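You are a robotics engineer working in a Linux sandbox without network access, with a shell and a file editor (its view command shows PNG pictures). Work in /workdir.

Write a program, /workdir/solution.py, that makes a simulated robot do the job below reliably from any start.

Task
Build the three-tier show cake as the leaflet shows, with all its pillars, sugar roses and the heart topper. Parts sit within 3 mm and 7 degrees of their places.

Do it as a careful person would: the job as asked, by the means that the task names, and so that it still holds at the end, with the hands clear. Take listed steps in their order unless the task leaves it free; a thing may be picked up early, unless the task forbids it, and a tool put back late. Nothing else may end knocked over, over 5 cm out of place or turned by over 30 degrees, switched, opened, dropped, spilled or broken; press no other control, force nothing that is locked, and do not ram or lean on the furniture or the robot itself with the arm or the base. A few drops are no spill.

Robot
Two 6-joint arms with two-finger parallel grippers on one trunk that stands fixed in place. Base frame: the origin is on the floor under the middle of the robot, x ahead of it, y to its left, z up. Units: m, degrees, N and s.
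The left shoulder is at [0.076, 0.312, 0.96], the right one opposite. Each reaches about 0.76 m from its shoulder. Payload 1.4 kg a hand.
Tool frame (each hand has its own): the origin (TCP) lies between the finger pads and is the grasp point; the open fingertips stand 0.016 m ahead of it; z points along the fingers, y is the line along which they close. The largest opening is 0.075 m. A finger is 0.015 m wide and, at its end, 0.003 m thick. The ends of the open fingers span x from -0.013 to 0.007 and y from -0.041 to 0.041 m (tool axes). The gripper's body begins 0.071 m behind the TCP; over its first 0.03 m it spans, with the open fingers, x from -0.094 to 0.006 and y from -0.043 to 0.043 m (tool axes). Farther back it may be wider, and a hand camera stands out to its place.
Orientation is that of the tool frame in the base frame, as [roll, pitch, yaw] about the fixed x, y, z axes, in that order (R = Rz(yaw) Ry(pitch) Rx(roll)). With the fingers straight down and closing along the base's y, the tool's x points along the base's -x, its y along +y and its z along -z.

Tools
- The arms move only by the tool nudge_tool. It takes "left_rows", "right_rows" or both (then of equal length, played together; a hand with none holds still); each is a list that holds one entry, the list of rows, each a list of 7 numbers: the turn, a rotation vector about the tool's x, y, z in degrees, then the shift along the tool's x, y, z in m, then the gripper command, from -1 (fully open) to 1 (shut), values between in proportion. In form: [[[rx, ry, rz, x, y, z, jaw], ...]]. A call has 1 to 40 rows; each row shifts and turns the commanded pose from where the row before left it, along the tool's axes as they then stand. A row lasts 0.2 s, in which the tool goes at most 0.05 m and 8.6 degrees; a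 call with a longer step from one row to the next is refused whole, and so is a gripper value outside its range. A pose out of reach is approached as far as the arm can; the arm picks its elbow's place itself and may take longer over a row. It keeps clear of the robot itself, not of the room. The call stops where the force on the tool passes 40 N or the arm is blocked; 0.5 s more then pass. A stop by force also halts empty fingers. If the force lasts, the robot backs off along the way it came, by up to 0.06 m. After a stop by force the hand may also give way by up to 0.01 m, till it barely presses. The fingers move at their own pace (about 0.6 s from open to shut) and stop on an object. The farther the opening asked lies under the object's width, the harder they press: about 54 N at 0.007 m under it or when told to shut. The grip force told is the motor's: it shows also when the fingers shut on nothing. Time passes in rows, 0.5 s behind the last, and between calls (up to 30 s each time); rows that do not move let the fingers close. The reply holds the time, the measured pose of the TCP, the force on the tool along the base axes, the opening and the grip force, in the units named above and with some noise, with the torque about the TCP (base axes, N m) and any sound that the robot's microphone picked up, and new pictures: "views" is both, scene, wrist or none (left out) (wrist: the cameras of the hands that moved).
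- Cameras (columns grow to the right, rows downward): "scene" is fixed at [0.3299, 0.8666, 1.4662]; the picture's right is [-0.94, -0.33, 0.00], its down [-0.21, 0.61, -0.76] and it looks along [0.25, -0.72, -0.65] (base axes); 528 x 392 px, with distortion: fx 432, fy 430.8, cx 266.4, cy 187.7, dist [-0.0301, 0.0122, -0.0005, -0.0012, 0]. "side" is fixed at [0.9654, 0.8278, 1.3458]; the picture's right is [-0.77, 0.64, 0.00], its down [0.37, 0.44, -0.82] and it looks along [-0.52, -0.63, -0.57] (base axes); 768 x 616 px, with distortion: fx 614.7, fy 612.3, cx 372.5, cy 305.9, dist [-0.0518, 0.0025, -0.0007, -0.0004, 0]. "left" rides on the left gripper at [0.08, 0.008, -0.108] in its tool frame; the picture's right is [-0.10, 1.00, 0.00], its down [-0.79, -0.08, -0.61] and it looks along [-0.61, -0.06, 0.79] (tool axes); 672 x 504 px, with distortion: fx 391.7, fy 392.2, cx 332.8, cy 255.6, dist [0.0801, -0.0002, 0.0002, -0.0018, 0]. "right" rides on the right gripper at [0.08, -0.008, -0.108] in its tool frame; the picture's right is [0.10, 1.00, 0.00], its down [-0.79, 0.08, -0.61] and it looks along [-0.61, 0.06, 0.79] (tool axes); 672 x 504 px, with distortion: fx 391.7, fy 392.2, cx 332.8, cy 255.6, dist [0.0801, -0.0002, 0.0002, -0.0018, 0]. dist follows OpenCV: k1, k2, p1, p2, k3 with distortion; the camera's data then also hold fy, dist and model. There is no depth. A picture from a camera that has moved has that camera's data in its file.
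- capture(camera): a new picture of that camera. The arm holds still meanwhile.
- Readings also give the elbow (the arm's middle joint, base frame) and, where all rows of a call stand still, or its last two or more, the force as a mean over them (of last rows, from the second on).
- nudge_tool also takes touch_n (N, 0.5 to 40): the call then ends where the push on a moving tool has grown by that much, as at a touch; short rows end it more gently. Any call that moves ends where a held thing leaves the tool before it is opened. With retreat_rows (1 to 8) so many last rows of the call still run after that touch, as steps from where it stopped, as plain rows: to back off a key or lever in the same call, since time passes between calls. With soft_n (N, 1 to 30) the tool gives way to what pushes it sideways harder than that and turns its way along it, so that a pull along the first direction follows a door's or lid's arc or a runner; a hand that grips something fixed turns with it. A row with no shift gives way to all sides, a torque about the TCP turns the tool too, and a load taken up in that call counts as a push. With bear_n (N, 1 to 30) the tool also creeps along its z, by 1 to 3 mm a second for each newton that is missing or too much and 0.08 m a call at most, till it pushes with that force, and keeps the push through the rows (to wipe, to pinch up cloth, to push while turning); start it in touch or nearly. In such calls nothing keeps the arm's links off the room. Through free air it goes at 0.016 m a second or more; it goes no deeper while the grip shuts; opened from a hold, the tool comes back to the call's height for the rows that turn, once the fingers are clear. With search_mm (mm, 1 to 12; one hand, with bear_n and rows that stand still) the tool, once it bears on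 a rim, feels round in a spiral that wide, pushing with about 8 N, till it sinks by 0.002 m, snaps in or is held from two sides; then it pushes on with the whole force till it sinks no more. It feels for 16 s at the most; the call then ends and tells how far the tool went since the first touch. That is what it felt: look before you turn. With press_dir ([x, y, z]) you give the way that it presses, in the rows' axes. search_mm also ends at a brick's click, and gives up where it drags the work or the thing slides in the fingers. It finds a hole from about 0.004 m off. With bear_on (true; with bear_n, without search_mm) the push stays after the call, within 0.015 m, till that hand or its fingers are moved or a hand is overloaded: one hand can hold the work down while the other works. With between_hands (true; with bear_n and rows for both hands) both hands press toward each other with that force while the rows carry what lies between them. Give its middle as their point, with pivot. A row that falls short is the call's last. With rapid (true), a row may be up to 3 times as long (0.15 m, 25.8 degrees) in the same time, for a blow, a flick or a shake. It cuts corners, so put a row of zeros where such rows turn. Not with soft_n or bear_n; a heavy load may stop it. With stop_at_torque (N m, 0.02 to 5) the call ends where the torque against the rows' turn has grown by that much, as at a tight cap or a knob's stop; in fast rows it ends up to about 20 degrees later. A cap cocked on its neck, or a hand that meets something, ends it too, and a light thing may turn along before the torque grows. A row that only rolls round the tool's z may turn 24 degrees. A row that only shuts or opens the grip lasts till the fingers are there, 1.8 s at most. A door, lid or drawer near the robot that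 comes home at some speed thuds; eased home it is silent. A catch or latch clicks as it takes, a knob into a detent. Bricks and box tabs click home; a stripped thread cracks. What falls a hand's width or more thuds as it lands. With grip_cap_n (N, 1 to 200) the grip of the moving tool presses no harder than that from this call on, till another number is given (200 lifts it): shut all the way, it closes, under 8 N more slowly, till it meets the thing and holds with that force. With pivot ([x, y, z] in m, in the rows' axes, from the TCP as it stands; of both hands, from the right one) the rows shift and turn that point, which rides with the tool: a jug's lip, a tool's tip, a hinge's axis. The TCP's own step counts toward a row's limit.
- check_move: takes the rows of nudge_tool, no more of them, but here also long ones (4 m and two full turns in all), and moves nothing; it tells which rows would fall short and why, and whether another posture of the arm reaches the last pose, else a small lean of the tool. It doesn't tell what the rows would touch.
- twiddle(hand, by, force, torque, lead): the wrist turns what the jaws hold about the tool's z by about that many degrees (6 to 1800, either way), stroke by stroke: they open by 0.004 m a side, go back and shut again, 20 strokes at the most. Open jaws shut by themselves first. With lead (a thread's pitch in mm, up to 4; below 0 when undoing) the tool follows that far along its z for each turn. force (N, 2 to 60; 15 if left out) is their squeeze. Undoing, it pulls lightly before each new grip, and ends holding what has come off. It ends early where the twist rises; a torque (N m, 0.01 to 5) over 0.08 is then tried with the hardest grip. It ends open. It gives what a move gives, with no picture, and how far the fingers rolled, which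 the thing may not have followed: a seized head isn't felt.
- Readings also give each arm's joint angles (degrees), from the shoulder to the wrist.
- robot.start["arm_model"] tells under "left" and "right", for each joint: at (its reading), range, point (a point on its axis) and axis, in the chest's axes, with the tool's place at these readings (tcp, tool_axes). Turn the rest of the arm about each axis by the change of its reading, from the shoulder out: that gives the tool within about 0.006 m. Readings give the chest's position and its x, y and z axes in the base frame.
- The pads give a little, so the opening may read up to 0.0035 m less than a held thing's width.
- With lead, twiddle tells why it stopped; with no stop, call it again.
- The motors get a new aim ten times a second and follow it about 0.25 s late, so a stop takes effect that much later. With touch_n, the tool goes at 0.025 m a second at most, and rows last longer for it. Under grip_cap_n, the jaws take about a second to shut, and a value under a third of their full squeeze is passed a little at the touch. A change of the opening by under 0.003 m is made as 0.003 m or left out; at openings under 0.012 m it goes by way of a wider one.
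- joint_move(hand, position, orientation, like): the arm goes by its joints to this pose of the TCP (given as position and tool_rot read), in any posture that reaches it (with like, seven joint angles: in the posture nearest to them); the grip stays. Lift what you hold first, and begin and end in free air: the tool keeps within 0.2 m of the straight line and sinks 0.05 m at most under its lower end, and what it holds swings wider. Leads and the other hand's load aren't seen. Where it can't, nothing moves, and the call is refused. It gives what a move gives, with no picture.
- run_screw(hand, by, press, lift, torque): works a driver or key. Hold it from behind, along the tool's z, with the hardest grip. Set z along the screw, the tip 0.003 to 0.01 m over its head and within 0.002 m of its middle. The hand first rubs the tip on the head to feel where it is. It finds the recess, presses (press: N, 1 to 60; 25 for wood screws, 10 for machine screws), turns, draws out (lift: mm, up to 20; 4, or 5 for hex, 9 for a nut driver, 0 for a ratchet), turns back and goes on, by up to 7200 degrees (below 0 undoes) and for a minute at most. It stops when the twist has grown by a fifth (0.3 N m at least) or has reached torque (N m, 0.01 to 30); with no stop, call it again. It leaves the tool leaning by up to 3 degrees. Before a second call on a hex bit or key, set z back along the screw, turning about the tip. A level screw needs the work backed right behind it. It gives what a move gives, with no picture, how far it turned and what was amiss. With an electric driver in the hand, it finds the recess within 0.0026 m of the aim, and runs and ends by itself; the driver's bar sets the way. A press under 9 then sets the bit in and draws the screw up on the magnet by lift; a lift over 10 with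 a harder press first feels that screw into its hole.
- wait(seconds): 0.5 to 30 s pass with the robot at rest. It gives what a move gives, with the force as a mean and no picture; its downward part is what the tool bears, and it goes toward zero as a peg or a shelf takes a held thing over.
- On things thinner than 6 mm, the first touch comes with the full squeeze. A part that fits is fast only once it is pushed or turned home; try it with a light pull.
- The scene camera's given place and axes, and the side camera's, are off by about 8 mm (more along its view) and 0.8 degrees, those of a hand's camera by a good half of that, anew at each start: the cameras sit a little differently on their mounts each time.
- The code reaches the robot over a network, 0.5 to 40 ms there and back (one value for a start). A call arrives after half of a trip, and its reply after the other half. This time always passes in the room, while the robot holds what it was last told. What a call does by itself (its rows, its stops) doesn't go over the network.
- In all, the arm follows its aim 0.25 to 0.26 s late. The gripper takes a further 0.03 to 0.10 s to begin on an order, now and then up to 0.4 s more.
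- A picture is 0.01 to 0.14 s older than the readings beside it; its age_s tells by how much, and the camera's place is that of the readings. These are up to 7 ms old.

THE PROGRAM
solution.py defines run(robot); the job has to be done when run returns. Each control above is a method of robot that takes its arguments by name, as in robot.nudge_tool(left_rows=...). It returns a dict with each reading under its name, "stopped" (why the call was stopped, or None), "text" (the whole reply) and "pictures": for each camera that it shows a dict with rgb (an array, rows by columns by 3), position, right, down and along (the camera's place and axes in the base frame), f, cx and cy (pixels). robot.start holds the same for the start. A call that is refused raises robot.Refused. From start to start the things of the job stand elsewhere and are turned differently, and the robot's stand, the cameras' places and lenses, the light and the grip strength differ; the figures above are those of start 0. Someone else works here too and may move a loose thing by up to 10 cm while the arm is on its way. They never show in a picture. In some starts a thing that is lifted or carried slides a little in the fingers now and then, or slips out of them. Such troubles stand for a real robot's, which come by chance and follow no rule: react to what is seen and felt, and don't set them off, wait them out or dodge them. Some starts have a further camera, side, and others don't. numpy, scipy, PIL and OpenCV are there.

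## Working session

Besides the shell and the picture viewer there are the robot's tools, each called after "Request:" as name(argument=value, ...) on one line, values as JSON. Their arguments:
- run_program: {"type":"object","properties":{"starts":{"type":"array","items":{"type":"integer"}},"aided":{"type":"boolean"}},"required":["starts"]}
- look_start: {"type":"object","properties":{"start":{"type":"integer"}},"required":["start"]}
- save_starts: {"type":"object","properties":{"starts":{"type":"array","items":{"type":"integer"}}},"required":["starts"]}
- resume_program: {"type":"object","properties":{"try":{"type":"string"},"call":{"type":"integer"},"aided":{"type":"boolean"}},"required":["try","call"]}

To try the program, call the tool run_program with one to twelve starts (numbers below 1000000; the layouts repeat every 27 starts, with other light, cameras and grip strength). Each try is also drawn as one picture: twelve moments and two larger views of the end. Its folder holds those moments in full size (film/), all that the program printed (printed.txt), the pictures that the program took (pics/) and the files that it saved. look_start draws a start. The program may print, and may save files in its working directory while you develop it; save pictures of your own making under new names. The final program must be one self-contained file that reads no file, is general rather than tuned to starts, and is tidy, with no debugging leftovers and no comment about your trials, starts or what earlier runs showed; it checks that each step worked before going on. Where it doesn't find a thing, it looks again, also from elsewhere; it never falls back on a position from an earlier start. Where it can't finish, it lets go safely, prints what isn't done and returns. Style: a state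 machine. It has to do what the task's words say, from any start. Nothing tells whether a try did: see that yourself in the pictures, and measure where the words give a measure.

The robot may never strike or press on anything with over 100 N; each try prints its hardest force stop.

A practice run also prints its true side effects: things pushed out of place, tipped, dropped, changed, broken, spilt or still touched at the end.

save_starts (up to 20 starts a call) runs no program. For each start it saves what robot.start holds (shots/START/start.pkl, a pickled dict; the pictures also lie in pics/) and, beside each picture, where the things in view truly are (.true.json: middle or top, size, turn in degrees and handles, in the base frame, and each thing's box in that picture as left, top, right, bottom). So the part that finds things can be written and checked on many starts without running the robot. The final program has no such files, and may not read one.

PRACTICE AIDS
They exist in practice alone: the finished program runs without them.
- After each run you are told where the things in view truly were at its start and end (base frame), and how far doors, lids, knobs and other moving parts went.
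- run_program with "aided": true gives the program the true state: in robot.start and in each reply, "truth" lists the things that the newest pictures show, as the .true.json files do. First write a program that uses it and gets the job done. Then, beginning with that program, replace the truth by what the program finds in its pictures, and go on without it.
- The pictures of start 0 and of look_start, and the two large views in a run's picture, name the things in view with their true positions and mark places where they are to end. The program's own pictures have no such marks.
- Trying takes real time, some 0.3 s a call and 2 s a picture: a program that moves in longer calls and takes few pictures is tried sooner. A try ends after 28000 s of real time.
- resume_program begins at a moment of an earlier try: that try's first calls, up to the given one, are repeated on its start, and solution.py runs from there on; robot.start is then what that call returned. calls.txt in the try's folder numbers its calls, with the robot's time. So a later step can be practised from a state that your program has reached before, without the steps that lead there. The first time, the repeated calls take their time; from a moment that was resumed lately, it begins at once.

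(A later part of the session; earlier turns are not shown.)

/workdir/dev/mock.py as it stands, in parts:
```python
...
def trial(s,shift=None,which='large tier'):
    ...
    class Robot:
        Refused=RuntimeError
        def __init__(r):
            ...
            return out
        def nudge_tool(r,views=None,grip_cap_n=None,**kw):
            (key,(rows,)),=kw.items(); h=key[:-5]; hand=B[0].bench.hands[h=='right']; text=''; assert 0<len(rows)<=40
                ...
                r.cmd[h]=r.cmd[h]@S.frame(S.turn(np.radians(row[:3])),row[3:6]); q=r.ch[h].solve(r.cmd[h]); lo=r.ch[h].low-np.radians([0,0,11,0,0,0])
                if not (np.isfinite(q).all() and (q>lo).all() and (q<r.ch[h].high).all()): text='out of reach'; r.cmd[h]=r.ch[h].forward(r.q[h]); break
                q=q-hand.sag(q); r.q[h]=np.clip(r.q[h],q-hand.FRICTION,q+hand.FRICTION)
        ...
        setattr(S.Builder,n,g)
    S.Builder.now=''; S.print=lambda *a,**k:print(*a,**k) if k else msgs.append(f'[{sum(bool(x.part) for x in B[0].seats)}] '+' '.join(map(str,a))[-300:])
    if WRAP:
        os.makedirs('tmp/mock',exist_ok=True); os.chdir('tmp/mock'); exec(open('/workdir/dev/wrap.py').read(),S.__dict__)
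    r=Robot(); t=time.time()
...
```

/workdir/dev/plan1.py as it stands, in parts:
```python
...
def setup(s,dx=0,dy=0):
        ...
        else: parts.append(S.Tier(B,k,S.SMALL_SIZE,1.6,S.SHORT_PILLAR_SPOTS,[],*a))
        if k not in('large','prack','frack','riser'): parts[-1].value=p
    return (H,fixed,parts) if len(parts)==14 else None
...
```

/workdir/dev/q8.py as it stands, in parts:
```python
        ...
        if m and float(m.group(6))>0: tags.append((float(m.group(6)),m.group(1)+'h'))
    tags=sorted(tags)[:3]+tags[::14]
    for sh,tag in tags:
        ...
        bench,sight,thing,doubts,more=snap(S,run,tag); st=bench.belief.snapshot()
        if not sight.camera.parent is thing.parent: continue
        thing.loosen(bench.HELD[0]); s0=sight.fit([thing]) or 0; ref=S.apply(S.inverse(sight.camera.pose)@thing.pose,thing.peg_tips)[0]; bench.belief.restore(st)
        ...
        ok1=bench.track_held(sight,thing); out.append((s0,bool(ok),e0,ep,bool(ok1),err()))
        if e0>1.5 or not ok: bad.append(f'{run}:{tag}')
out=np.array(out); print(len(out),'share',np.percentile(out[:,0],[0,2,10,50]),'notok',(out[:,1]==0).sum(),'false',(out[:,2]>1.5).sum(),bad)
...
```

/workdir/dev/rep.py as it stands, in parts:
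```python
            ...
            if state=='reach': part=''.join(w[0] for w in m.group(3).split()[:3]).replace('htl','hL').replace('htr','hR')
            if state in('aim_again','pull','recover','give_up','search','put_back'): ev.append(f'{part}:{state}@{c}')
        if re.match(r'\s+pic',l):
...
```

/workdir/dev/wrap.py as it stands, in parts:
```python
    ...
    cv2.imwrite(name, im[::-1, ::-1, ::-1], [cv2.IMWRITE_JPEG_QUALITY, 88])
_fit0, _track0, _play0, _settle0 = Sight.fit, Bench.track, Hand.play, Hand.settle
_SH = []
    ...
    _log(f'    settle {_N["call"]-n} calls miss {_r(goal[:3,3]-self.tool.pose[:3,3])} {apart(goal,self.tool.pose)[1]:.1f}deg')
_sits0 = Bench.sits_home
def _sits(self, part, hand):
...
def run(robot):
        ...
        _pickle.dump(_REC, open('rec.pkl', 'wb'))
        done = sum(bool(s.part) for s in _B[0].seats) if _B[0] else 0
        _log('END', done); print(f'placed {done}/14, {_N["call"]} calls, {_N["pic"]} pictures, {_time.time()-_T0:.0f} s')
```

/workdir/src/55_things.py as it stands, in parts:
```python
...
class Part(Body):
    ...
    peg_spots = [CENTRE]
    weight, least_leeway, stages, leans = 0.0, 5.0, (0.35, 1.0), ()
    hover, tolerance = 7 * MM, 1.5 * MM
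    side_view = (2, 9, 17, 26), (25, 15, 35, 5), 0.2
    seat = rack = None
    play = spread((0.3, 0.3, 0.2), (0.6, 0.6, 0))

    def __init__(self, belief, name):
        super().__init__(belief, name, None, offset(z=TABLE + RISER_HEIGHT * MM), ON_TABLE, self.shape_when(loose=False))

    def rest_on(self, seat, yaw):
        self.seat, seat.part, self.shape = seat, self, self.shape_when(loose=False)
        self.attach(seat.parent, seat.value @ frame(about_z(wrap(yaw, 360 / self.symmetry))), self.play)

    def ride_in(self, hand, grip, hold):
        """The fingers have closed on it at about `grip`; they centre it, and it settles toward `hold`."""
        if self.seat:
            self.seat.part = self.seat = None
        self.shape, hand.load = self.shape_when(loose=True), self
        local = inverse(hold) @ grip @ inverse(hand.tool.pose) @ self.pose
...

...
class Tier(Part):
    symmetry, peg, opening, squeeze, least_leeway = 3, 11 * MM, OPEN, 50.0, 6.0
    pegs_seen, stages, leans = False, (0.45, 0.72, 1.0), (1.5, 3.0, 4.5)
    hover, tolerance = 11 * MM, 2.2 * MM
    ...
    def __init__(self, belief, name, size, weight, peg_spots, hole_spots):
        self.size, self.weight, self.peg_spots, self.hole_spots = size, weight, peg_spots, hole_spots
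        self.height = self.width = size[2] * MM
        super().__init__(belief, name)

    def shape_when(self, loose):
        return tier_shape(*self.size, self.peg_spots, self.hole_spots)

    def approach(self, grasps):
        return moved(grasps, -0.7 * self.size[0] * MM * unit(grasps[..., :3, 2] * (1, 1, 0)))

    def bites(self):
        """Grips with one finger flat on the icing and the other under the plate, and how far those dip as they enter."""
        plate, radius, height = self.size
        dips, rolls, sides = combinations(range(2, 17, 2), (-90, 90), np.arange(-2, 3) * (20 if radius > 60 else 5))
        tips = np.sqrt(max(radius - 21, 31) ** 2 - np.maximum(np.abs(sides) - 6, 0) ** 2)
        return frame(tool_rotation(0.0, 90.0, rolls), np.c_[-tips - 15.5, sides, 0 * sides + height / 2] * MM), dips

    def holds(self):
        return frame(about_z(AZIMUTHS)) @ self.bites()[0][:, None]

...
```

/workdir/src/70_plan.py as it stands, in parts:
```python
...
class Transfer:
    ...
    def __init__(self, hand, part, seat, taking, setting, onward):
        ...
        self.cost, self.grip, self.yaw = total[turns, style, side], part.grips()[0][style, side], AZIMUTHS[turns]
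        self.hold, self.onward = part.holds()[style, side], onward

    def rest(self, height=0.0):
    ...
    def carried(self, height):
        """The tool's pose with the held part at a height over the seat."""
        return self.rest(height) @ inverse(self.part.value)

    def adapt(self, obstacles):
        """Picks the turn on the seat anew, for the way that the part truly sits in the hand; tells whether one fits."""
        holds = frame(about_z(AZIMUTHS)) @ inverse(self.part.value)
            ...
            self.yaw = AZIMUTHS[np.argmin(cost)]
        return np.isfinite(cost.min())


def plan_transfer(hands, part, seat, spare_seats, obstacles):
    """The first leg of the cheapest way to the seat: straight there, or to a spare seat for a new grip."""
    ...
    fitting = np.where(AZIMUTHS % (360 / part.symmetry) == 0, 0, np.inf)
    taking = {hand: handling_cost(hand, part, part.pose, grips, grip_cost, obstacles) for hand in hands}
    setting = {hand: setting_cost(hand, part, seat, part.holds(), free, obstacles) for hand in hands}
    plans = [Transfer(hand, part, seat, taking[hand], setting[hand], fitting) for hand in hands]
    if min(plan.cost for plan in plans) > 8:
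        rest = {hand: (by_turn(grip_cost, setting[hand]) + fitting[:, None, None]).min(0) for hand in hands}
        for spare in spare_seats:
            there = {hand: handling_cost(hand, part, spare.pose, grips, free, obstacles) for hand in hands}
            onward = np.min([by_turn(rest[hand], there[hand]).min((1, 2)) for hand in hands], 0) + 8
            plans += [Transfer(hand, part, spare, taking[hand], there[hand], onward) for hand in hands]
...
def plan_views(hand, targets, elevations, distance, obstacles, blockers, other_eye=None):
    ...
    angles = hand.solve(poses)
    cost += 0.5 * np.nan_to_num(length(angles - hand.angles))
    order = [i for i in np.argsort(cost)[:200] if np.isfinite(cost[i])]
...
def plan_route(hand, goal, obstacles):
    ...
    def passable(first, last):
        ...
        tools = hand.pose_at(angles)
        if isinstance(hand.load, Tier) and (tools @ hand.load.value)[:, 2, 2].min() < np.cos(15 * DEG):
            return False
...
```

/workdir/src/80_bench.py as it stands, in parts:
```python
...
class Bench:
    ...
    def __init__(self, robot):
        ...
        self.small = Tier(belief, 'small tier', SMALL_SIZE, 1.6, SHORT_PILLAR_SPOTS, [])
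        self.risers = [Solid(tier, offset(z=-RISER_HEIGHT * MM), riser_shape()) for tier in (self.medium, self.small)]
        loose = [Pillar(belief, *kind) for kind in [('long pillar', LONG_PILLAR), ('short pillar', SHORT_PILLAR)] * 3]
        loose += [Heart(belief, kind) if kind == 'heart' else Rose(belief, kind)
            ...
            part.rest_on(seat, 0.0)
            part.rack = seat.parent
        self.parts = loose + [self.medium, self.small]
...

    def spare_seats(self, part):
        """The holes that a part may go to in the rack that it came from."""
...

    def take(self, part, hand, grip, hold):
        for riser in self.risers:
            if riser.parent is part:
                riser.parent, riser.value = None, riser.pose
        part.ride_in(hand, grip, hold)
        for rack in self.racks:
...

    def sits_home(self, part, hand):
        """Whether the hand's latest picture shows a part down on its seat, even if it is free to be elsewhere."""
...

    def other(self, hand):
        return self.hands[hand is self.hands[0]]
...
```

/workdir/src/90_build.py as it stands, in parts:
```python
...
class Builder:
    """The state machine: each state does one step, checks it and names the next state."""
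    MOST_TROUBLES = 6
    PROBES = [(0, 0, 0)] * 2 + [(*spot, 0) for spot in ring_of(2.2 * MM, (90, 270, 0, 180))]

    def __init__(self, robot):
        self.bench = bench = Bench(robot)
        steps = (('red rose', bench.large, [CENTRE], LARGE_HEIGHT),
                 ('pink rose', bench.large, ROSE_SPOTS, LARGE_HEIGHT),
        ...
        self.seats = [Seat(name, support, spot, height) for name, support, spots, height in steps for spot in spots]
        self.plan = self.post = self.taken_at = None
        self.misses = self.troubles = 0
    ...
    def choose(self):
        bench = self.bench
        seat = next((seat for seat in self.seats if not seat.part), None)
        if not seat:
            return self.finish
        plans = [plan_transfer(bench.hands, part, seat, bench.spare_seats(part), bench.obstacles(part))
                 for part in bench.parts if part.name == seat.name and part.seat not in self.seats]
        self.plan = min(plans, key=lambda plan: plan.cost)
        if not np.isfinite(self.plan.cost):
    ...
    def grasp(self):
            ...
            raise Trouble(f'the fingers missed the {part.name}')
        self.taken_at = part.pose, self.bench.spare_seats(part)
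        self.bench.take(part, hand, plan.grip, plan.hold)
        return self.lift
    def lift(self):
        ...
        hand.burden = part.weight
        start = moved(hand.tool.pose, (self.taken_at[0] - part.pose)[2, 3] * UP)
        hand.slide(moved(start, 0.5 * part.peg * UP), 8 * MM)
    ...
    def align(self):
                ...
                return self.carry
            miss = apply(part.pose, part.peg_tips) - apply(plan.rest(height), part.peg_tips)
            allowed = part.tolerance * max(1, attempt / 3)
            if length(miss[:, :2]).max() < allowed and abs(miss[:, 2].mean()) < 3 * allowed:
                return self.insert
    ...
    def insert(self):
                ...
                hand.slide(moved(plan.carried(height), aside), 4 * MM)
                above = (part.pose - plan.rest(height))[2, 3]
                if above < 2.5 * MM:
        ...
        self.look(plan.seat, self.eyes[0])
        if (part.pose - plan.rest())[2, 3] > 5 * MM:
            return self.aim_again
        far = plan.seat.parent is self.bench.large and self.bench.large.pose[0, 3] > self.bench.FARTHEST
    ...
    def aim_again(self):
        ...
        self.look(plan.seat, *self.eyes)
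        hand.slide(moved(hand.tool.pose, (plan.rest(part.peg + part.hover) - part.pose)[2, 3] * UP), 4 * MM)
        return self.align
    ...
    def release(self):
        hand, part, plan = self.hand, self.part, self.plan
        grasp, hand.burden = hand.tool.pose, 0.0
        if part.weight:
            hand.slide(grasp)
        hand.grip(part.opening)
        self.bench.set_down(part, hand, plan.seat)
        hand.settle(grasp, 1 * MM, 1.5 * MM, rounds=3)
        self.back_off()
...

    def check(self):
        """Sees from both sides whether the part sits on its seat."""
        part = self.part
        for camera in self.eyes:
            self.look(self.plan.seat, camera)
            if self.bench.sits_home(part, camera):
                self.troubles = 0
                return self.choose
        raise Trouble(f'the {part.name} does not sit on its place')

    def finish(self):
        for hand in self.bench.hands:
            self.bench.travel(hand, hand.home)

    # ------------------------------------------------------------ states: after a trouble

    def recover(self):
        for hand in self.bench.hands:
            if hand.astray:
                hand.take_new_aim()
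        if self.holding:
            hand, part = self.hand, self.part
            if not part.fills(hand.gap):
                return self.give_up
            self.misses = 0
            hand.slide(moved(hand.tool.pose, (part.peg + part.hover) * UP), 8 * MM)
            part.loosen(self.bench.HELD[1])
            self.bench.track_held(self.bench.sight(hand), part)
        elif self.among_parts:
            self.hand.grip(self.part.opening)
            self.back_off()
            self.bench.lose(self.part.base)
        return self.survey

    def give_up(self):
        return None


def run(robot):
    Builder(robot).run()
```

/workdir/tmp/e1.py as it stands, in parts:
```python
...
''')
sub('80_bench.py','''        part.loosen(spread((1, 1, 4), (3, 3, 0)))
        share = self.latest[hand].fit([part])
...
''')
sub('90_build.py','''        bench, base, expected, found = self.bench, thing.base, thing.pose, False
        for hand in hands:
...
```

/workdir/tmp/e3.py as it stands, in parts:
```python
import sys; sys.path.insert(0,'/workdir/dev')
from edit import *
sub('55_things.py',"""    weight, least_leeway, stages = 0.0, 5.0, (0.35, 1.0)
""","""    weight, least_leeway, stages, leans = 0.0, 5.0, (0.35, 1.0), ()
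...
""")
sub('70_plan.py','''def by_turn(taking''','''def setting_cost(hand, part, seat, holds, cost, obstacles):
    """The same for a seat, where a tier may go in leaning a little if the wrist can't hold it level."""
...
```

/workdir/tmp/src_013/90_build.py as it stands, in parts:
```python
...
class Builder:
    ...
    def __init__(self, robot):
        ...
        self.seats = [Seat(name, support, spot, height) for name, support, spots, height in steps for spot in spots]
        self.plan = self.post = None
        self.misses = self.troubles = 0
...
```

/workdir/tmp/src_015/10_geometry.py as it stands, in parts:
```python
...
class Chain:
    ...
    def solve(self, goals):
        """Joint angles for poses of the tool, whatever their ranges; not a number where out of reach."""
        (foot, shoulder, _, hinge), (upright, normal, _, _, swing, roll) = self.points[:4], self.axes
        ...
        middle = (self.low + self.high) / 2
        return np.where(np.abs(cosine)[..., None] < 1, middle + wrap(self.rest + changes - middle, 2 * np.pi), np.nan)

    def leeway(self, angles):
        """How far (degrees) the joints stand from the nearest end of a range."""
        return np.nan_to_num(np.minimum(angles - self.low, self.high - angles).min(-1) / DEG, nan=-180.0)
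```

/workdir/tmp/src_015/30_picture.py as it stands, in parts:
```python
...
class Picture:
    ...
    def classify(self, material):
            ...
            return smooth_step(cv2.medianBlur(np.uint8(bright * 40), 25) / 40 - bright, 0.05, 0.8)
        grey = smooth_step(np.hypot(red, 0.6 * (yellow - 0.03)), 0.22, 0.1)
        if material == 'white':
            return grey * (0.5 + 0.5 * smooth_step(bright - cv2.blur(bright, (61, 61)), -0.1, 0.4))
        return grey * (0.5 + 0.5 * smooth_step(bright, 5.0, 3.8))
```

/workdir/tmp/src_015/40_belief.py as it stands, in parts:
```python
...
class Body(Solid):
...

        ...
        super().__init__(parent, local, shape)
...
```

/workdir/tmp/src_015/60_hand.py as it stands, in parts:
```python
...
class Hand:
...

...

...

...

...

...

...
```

```bash
cd /workdir && cat > tmp/e4.py <<'EOF'
import sys; sys.path.insert(0,'/workdir/dev')
from edit import *
cut('30_picture.py',"        grey = smooth_step(np.hypot",None,'''        if material == 'white':
            return (smooth_step(red, -0.06, 0.01) * smooth_step(red, 0.25, 0.11) * smooth_step(yellow, -0.1, 0.02)
                    * smooth_step(yellow, 0.55, 0.28) * (0.6 + 0.4 * smooth_step(bright - cv2.blur(bright, (61, 61)), -0.1, 0.4)))
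        return smooth_step(np.hypot(red, 0.6 * (yellow - 0.03)), 0.22, 0.1) * (0.5 + 0.5 * smooth_step(bright, 5.0, 3.8))
''')
sub('dev/q8.py',"if not sight.camera.parent is thing.parent: continue","if (sight.camera.parent is thing.parent)!=(sys.argv[1]=='own'): continue","tags[::14]","tags[::7]","        if e0>1.5","        if err()>4 and sys.argv[1]!='own': print(run,tag,'%.1f %.1f'%(ep,err()),np.round(list(sight.shares.values()),2),end='; ')\n        if e0>1.5")
EOF
python3 tmp/e4.py; tail -c 200 src/30_picture.py | cat -A | tail -3 | cut -c1-50; head -c 100 src/40_belief.py | cat -A | head -3; python3 -u dev/q8.py watcher
```

```text
 * (0.6 + 0.4 * smooth_step(bright - cv2.blur(brig
        return smooth_step(np.hypot(red, 0.6 * (ye
$
$
# ---------------------------------------------------------------- what is where$
15_0 145h 26.8 26.8 [0.54]; 16_11 134h 6.8 6.8 [1.]; 16_14 24h 3.2 5.2 [0.68]; 16_14 37h 6.0 4.1 [0.72]; 16_14 87h 7.6 7.0 [0.68]; 16_15 50h 8.9 7.4 [1.]; 16_15 128h 25.7 25.7 [0.62]; 16_16 65h 5.1 5.1 [0.5]; 16_21 109h 7.4 4.6 [0.87]; 16_21 84h 7.1 4.9 [0.43]; 16_9 76h 4.9 4.9 [0.92]; 106 share [0.58 0.69 0.75 0.9 ] notok 0 false 0 []
 perturbed [ 5.78 11.96] after [1.01 2.23 3.96 6.95] >3mm 17 notok 6
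```

```bash
cd /workdir && cat > tmp/e5.py <<'EOF'
import sys; sys.path.insert(0,'/workdir/dev')
from edit import *
sub('10_geometry.py','whatever their ranges; not a number where out of reach.','whatever their ranges; the elbow is straight where out of reach.',
"        return np.where(np.abs(cosine)[..., None] < 1, middle + wrap(self.rest + changes - middle, 2 * np.pi), np.nan)",
"        return middle + wrap(self.rest + changes - middle, 2 * np.pi)",
"np.nan_to_num(np.minimum(angles - self.low, self.high - angles).min(-1) / DEG, nan=-180.0)","np.minimum(angles - self.low, self.high - angles).min(-1) / DEG")
sub('40_belief.py','''whose place on its parent is in doubt."""

''','''whose place on its parent is in doubt."""
    is_round = False

''',"twist = change[self.slot]\n","twist = change[self.slot] * (1, 1, 1, 1, 1, not self.is_round)\n")
sub('55_things.py',"""    seat = rack = None
""","""    seat = None
""","""        super().__init__(belief, name, None, offset(z=TABLE + RISER_HEIGHT * MM), ON_TABLE, self.shape_when(loose=False))

    def rest_on(self, seat, yaw):
        self.seat, seat.part, self.shape = seat, self, self.shape_when(loose=False)
        self.attach(seat.parent, seat.value @ frame(about_z(wrap(yaw, 360 / self.symmetry))), self.play)
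""","""        super().__init__(belief, name, None, offset(z=TABLE + RISER_HEIGHT * MM), ON_TABLE, self.shape_when(loose=False))
        self.homes, self.shunned = [], {}

    @property
    def is_round(self):
        return self.symmetry == len(AZIMUTHS)

    def rest_on(self, seat, yaw):
        self.seat, seat.part, self.shape = seat, self, self.shape_when(loose=False)
        self.attach(seat.parent, seat.value @ frame(about_z(wrap(yaw, 360 / self.symmetry))), self.play)
""","""        if self.seat:
            self.seat.part = self.seat = None
""","""        self.seat.part = self.seat = None
""","""        self.height = self.width = size[2] * MM
        super().__init__(belief, name)

""","""        self.height = self.width = size[2] * MM
        super().__init__(belief, name)
        self.riser = Body(belief, 'riser', self, offset(z=-RISER_HEIGHT * MM), spread(), riser_shape())
        self.seat = Seat('riser', self.riser, CENTRE, RISER_HEIGHT)
        self.seat.part, self.homes = self, [self.seat]

    def rest_on(self, seat, yaw):
        super().rest_on(seat, yaw)
        if seat in self.homes:
            self.attach(None, self.pose, spread((4, 4, 0), (0, 0, 3)))
            self.riser.attach(self, offset(z=-RISER_HEIGHT * MM), spread())

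    def ride_in(self, hand, grip, hold):
        if self.riser.parent:
            self.riser.attach(None, self.riser.pose, ON_TABLE)
        super().ride_in(hand, grip, hold)

""")
cut('60_hand.py',"        angles = self.chain.solve(reading)\n","    def picture","""        self.reading, self.joints.angles = reading, self.chain.solve(reading)

""")
cut('60_hand.py',"        angles, point = self.solve(goal), self.load","    def range","""        angles, point = self.solve(goal), self.load.value[:3, 3] if self.load else np.zeros(3)
        levers = np.array([20, 20, 4 if self.load and self.load.is_round else 20]) * MM

        def miss(trial):
            pose = self.pose_at(trial)
            return np.r_[apply(pose, point) - apply(goal, point), levers * turn_vector(pose[:3, :3] @ goal[:3, :3].T)] / MM

        low, high = np.array(self.range(self.END_MARGIN + 0.8 * DEG)) - self.sag(angles)
        if (np.clip(angles, low, high) == angles).all():
            return angles
        nearest = least_squares(miss, np.clip(angles, low, high), bounds=(low, high))
        if length(nearest.fun) > 5:
            raise Trouble(f'a pose lies out of the {self.side} arm\\'s reach')
        return nearest.x

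""")
sub('60_hand.py',"np.nan_to_num(self.chain.solve(self.command) - self.angles - self.bearing)","self.chain.solve(self.command) - self.angles - self.bearing")
sub('70_plan.py',"0.5 * np.nan_to_num(length(angles - hand.angles))","0.5 * length(angles - hand.angles)",
"""        self.hold, self.onward = part.holds()[style, side], onward
""","""        self.hold, self.onward, self.azimuth = part.holds()[style, side], onward, AZIMUTHS[side]
        self.origin, self.first_yaw = part.seat, yaw_of(inverse(part.seat.pose) @ part.pose)
""",'''        """The tool's pose with the held part at a height over the seat."""
        return self.rest(height) @ inverse(self.part.value)
''','''        """The tool's pose with the held part's lowest peg at a height over its place, as upright as the arm can hold it."""
        pose = self.hand.pose_at(self.hand.posture(self.rest(height) @ inverse(self.part.value)))
        miss = self.miss(pose @ self.part.value, height)
        return moved(pose, -np.r_[miss[:, :2].mean(0), miss[:, 2].min()])

    def miss(self, pose, height=0.0):
        """How far each peg's tip is off its place when the part has this pose."""
        return apply(pose, self.part.peg_tips) - apply(self.rest(height), self.part.peg_tips)
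''','''for the way that the part truly sits in the hand; tells whether one fits."""''','''for the way that the part truly sits in the hand."""''',
"""        return np.isfinite(cost.min())
""",'''
    def turn_back(self):
        self.seat, self.yaw, self.onward = self.origin, self.first_yaw, np.zeros(len(AZIMUTHS))

    def shun(self):
        """Makes grips like this one dearer from now on."""
        dislike = 4 * np.exp(-(wrap(AZIMUTHS - self.azimuth) / 25) ** 2)
        self.part.shunned[self.hand] = self.part.shunned.get(self.hand, 0) + dislike
''',
"def plan_transfer(hands, part, seat, spare_seats, obstacles):","def plan_transfer(hands, part, seat, obstacles):",
"part.pose, grips, grip_cost, obstacles) for hand in hands}","part.pose, grips, grip_cost + part.shunned.get(hand, 0), obstacles)\n              for hand in hands}",
"for plan in plans) > 8:","for plan in plans) > part.regrip_cost:",
"        for spare in spare_seats:\n","        for spare in (home for home in part.homes if home.part in (None, part)):\n",
"for hand in hands], 0) + 8","for hand in hands], 0) + part.regrip_cost",
"""        if isinstance(hand.load, Tier) and (tools @ hand.load.value)[:, 2, 2].min() < np.cos(15 * DEG):""",
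"""        if isinstance(hand.load, Tier) and (tools @ hand.load.value)[:, 2, 2].min() < np.cos(18 * DEG):""")
sub('55_things.py',"    weight, least_leeway, stages, leans = 0.0, 5.0, (0.35, 1.0), ()\n","    weight, least_leeway, regrip_cost = 0.0, 5.0, 8.0\n    stages, leans = (0.35, 1.0), ()\n",
"    symmetry, peg, opening, squeeze, least_leeway = 3, 11 * MM, OPEN, 50.0, 6.0\n","    symmetry, peg, opening, squeeze, least_leeway, regrip_cost = 3, 11 * MM, OPEN, 50.0, 6.0, 25.0\n")
sub('80_bench.py',"        self.risers = [Solid(tier, offset(z=-RISER_HEIGHT * MM), riser_shape()) for tier in (self.medium, self.small)]\n","        self.risers = [self.medium.riser, self.small.riser]\n",
"part.rack = seat.parent","part.homes = seat.parent.seats",
"""        for riser in self.risers:
            if riser.parent is part:
                riser.parent, riser.value = None, riser.pose
""","")
cut('80_bench.py',"    def spare_seats","    def take","")
sub('90_build.py',"part, seat, bench.spare_seats(part), bench","part, seat, bench",
"        self.taken_at = part.pose, self.bench.spare_seats(part)\n","",
"self.plan = self.post = self.taken_at = None","self.plan = self.post = None",
"(self.taken_at[0] - part.pose)[2, 3]","(self.plan.origin.pose - part.pose)[2, 3]",
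"""            miss = apply(part.pose, part.peg_tips) - apply(plan.rest(height), part.peg_tips)
""","""            miss = plan.miss(part.pose, height)
""","abs(miss[:, 2].mean()) < 3","abs(miss[:, 2].min()) < 3",
"above = (part.pose - plan.rest(height))[2, 3]","above = plan.miss(part.pose, height)[:, 2].min()",
"""        if (part.pose - plan.rest())[2, 3] > 5 * MM:
""","""        above = plan.miss(part.pose)[:, 2]
        if above.min() > 5 * MM or above.max() > part.peg - MM:
""",
"(plan.rest(part.peg + part.hover) - part.pose)[2, 3] * UP","-plan.miss(part.pose, part.peg + part.hover)[:, 2].min() * UP",
"""        grasp, hand.burden = hand.tool.pose, 0.0
        if part.weight:
            hand.slide(grasp)
""","""        grasp, hand.burden = hand.tool.pose, 0.0
        if part.weight:
            sinking = (grasp - plan.rest() @ inverse(part.value))[2, 3] - plan.miss(part.pose)[:, 2].min()
            grasp = moved(grasp, -sinking * UP)
            hand.slide(grasp, 4 * MM)
""")
sub('dev/plan1.py',"if k not in('large','prack','frack','riser'): parts[-1].value=p","if k not in('large','prack','frack','riser'): parts[-1].value=p; parts[-1].seat=None")
EOF
python3 tmp/e5.py; sed -n '/def run(self)/,/@property/p' src/90_build.py
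```

```text
    def run(self):
        state = self.survey
        while state:
            try:
                state = state()
            except Trouble as trouble:
                print(trouble)
                self.troubles += 1
                state = self.recover if self.troubles < self.MOST_TROUBLES else self.give_up
        undone = [seat.name for seat in self.seats if not seat.part]
        print('not done: ' + ', '.join(undone) if undone else 'the cake is built')

    @property
```

```bash
cd /workdir && cat > tmp/e6.py <<'EOF'
import sys; sys.path.insert(0,'/workdir/dev')
from edit import *
cut('80_bench.py','    def sits_home','    def other','''    def pose_shown(self, part, hand):
        """Where the hand's latest picture shows a part that may stand proud of its seat; None if it doesn't show there."""
        start = self.belief.snapshot()
        part.loosen(spread((0, 0, 2.5), (1, 1, 0)))
        share, pose = self.latest[hand].fit([part]) or 0.0, part.pose
        self.belief.restore(start)
        return pose if share > self.FAIR else None

''')
sub('90_build.py',"    MOST_TROUBLES = 6\n","    MOST_TROUBLES, PATIENCE = 7, 60\n",
"        self.bench = bench = Bench(robot)\n","        self.robot, self.bench = robot, Bench(robot)\n        bench = self.bench\n",
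"""        self.plan = self.post = None
        self.misses = self.troubles = 0
""","""        self.undone = list(self.seats)
        self.plan = self.post = None
        self.misses = self.troubles = self.states_spent = 0
""")
cut('90_build.py',"    def run(self):","    @property",'''    def run(self):
        state = self.survey
        while state and self.troubles < 2 * self.MOST_TROUBLES:
            self.states_spent += 1
            try:
                if self.states_spent % self.PATIENCE == 0:
                    raise Trouble('the step makes no headway')
                state = state()
            except (Trouble, self.robot.Refused) as trouble:
                print(trouble)
                self.troubles += 1
                state = self.recover
        print('not done: ' + ', '.join(seat.name for seat in self.undone) if self.undone else 'the cake is built')

''')
cut('90_build.py',"        seat = next((seat for seat","        self.plan = min(",'''        if not self.undone or self.troubles >= self.MOST_TROUBLES:
            return self.finish
        seat = self.undone[0]
        parts = [seat.part] if seat.part else [part for part in bench.parts if part.name == seat.name and part.seat in part.homes]
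        if not parts:
            return self.finish
        plans = [plan_transfer(bench.hands, part, seat, bench.obstacles(part)) for part in parts]
''')
cut('90_build.py',"    def check(self):",None,'''    def check(self):
        """Sees whether the part sits on its seat: from where the hands are, else from other places."""
        bench, part, plan = self.bench, self.part, self.plan
        ends, shown = apply(plan.rest(), [(0, 0, 0), (0, 0, part.height)]), None
        for hand, elevations in [(hand, None) for hand in self.eyes] + [(self.watcher, (35, 45, 25)), (self.hand, (15, 25, 35))]:
            if elevations and not bench.view(hand, ends, elevations, part.side_view[2] + 0.04):
                continue
            self.look(part, hand)
            pose = bench.pose_shown(part, hand)
            if pose is not None and plan.is_met_by(pose):
                if plan.seat in self.undone:
                    self.undone.remove(plan.seat)
                    self.troubles = self.states_spent = 0
                return self.choose
            shown = shown if pose is None else pose
        if shown is None:
            bench.write_off(part)
            raise Trouble(f'the {part.name} is lost')
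        part.value = part.value @ inverse(part.pose) @ shown
        raise Trouble(f'the {part.name} does not sit on its place')

    def finish(self):
        for hand in self.bench.hands:
            self.bench.reach_any(hand, [hand.home])

    # ------------------------------------------------------------ states: after a trouble

    def recover(self):
        """A step that fails once is tried again; after that the part goes back, to be taken in another way."""
        for hand in self.bench.hands:
            if hand.astray:
                hand.take_new_aim()
        if self.plan and self.troubles > 1:
            self.plan.shun()
        if self.holding:
            if not self.part.fills(self.hand.gap):
                return self.slipped
            return self.steady if self.troubles < self.MOST_TROUBLES + 3 else self.let_go
        if self.among_parts:
            self.hand.grip(self.part.opening)
            self.back_off()
            self.bench.lose(self.part.base)
        return self.survey if self.troubles < self.MOST_TROUBLES else self.finish

    def steady(self):
        """Lifts the held part clear and sees anew how it sits in the hand."""
        hand, part, plan = self.hand, self.part, self.plan
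        for seat in (plan.origin, plan.seat):
            place = (part.pose - seat.pose)[:3, 3]
            if length(place) < 60 * MM and place[2] < part.lift - 5 * MM:
                hand.slide(moved(hand.tool.pose, (part.lift - place[2]) * UP), 8 * MM)
        part.loosen(self.bench.HELD[1] / 2)
        self.bench.track_held(self.bench.sight(hand), part)
        if self.troubles > 1 and not any(map(plan.origin.rides_on, self.bench.missing)):
            plan.turn_back()
        self.misses = 0
        return self.survey

    def slipped(self):
        """The part has left the fingers; it may have sunk onto the nearer of its two seats."""
        hand, part, plan = self.hand, self.part, self.plan
        if apart(part.pose, plan.origin.pose)[0] < apart(part.pose, plan.seat.pose)[0]:
            plan.turn_back()
        hand.burden = 0.0
        hand.grip(part.opening)
        self.bench.set_down(part, hand, plan.seat)
        self.back_off()
        return self.check

    def let_go(self):
        """There is no way left to a seat: the part is lowered till it touches, and left there."""
        hand = self.hand
        hand.lower_to_touch(self.part.pose[2, 3] - TABLE)
        hand.burden = 0.0
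        hand.grip(OPEN)
        hand.load = None
        self.bench.write_off(self.part)
        self.back_off()
        return self.finish


def run(robot):
    Builder(robot).run()
''')
sub('70_plan.py','''    def adapt(self''','''    def is_met_by(self, pose):
        place, on_table = inverse(self.rest()) @ pose, self.seat in self.part.homes
        turned = abs(wrap(yaw_of(place), 360 / self.part.symmetry))
        return on_table or length(place[:3, 3]) < 3 * MM and lean_of(place) < 6 and turned < 6

    def adapt(self''')
sub('80_bench.py','''    def take(self''','''    def write_off(self, part):
        if part.seat:
            part.seat.part = None
        self.parts.remove(part)

    def take(self''')
sub('60_hand.py','''    def grip(self''','''    def lower_to_touch(self, most):
        try:
            self.play(self.stepped(self.command, moved(self.command, -most * UP), 5 * MM), touch_n=8.0)
        except Trouble:
            self.take_new_aim()

    def grip(self''')
cut('dev/wrap.py',"_sits0 =","Sight.fit, Bench",'''_sits0 = Bench.pose_shown
def _sits(self, part, hand):
    del _SH[:]; pose = _sits0(self, part, hand); plan = _B[0].plan; place = inverse(plan.rest()) @ (part.pose if pose is None else pose)
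    ok = pose is not None and plan.is_met_by(pose)
    if not ok:
        import gzip; gzip.open(f'snap/{_N["pic"]:03d}c.gz', 'wb', 1).write(_dumps((self, self.latest[hand], part, None, None, _B[0])))
    _log(f'   sits {part.name} {hand.side} {ok} {_SH} off {_r(place[:3,3])} lean {lean_of(place):.1f} yaw {wrap(yaw_of(place), 360 / part.symmetry):.1f}'); return pose
Bench.pose_shown = _sits
''')
sub('dev/wrap.py',"done = sum(bool(s.part) for s in _B[0].seats)","done = 14 - len(_B[0].undone)")
sub('dev/rep.py',"'search','put_back'","'slipped','let_go'")
sub('dev/mock.py',"sum(bool(x.part) for x in B[0].seats)","14-len(B[0].undone)","def nudge_tool(r,views=None,grip_cap_n=None,**kw)","def nudge_tool(r,views=None,grip_cap_n=None,touch_n=None,**kw)",
"(np.isfinite(q).all() and (q>lo)","(S.apart(r.ch[h].forward(q),r.cmd[h])[0]<1e-4 and (q>lo)","Refused=RuntimeError","Refused=KeyboardInterrupt")
EOF
python3 tmp/e6.py; (python3 -u dev/mock.py 25 26; python3 -u dev/mock.py 17 18 ) & WRAP=1 python3 -u dev/mock.py 12 13; wait
```

```text
12 [0.559 0.043] 256 calls 102s: [14] the cake is built; [14] placed 14/14, 419 calls, 163 pictures, 102 s
25 [0.549 0.043] 278 calls 122s: [7] the left arm stopped: it fell short; [7] the left arm stopped: it fell short; [7] the left arm stopped: it fell short; [14] the cake is built
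17 [0.582 0.02 ] 266 calls 94s: [14] the cake is built
```

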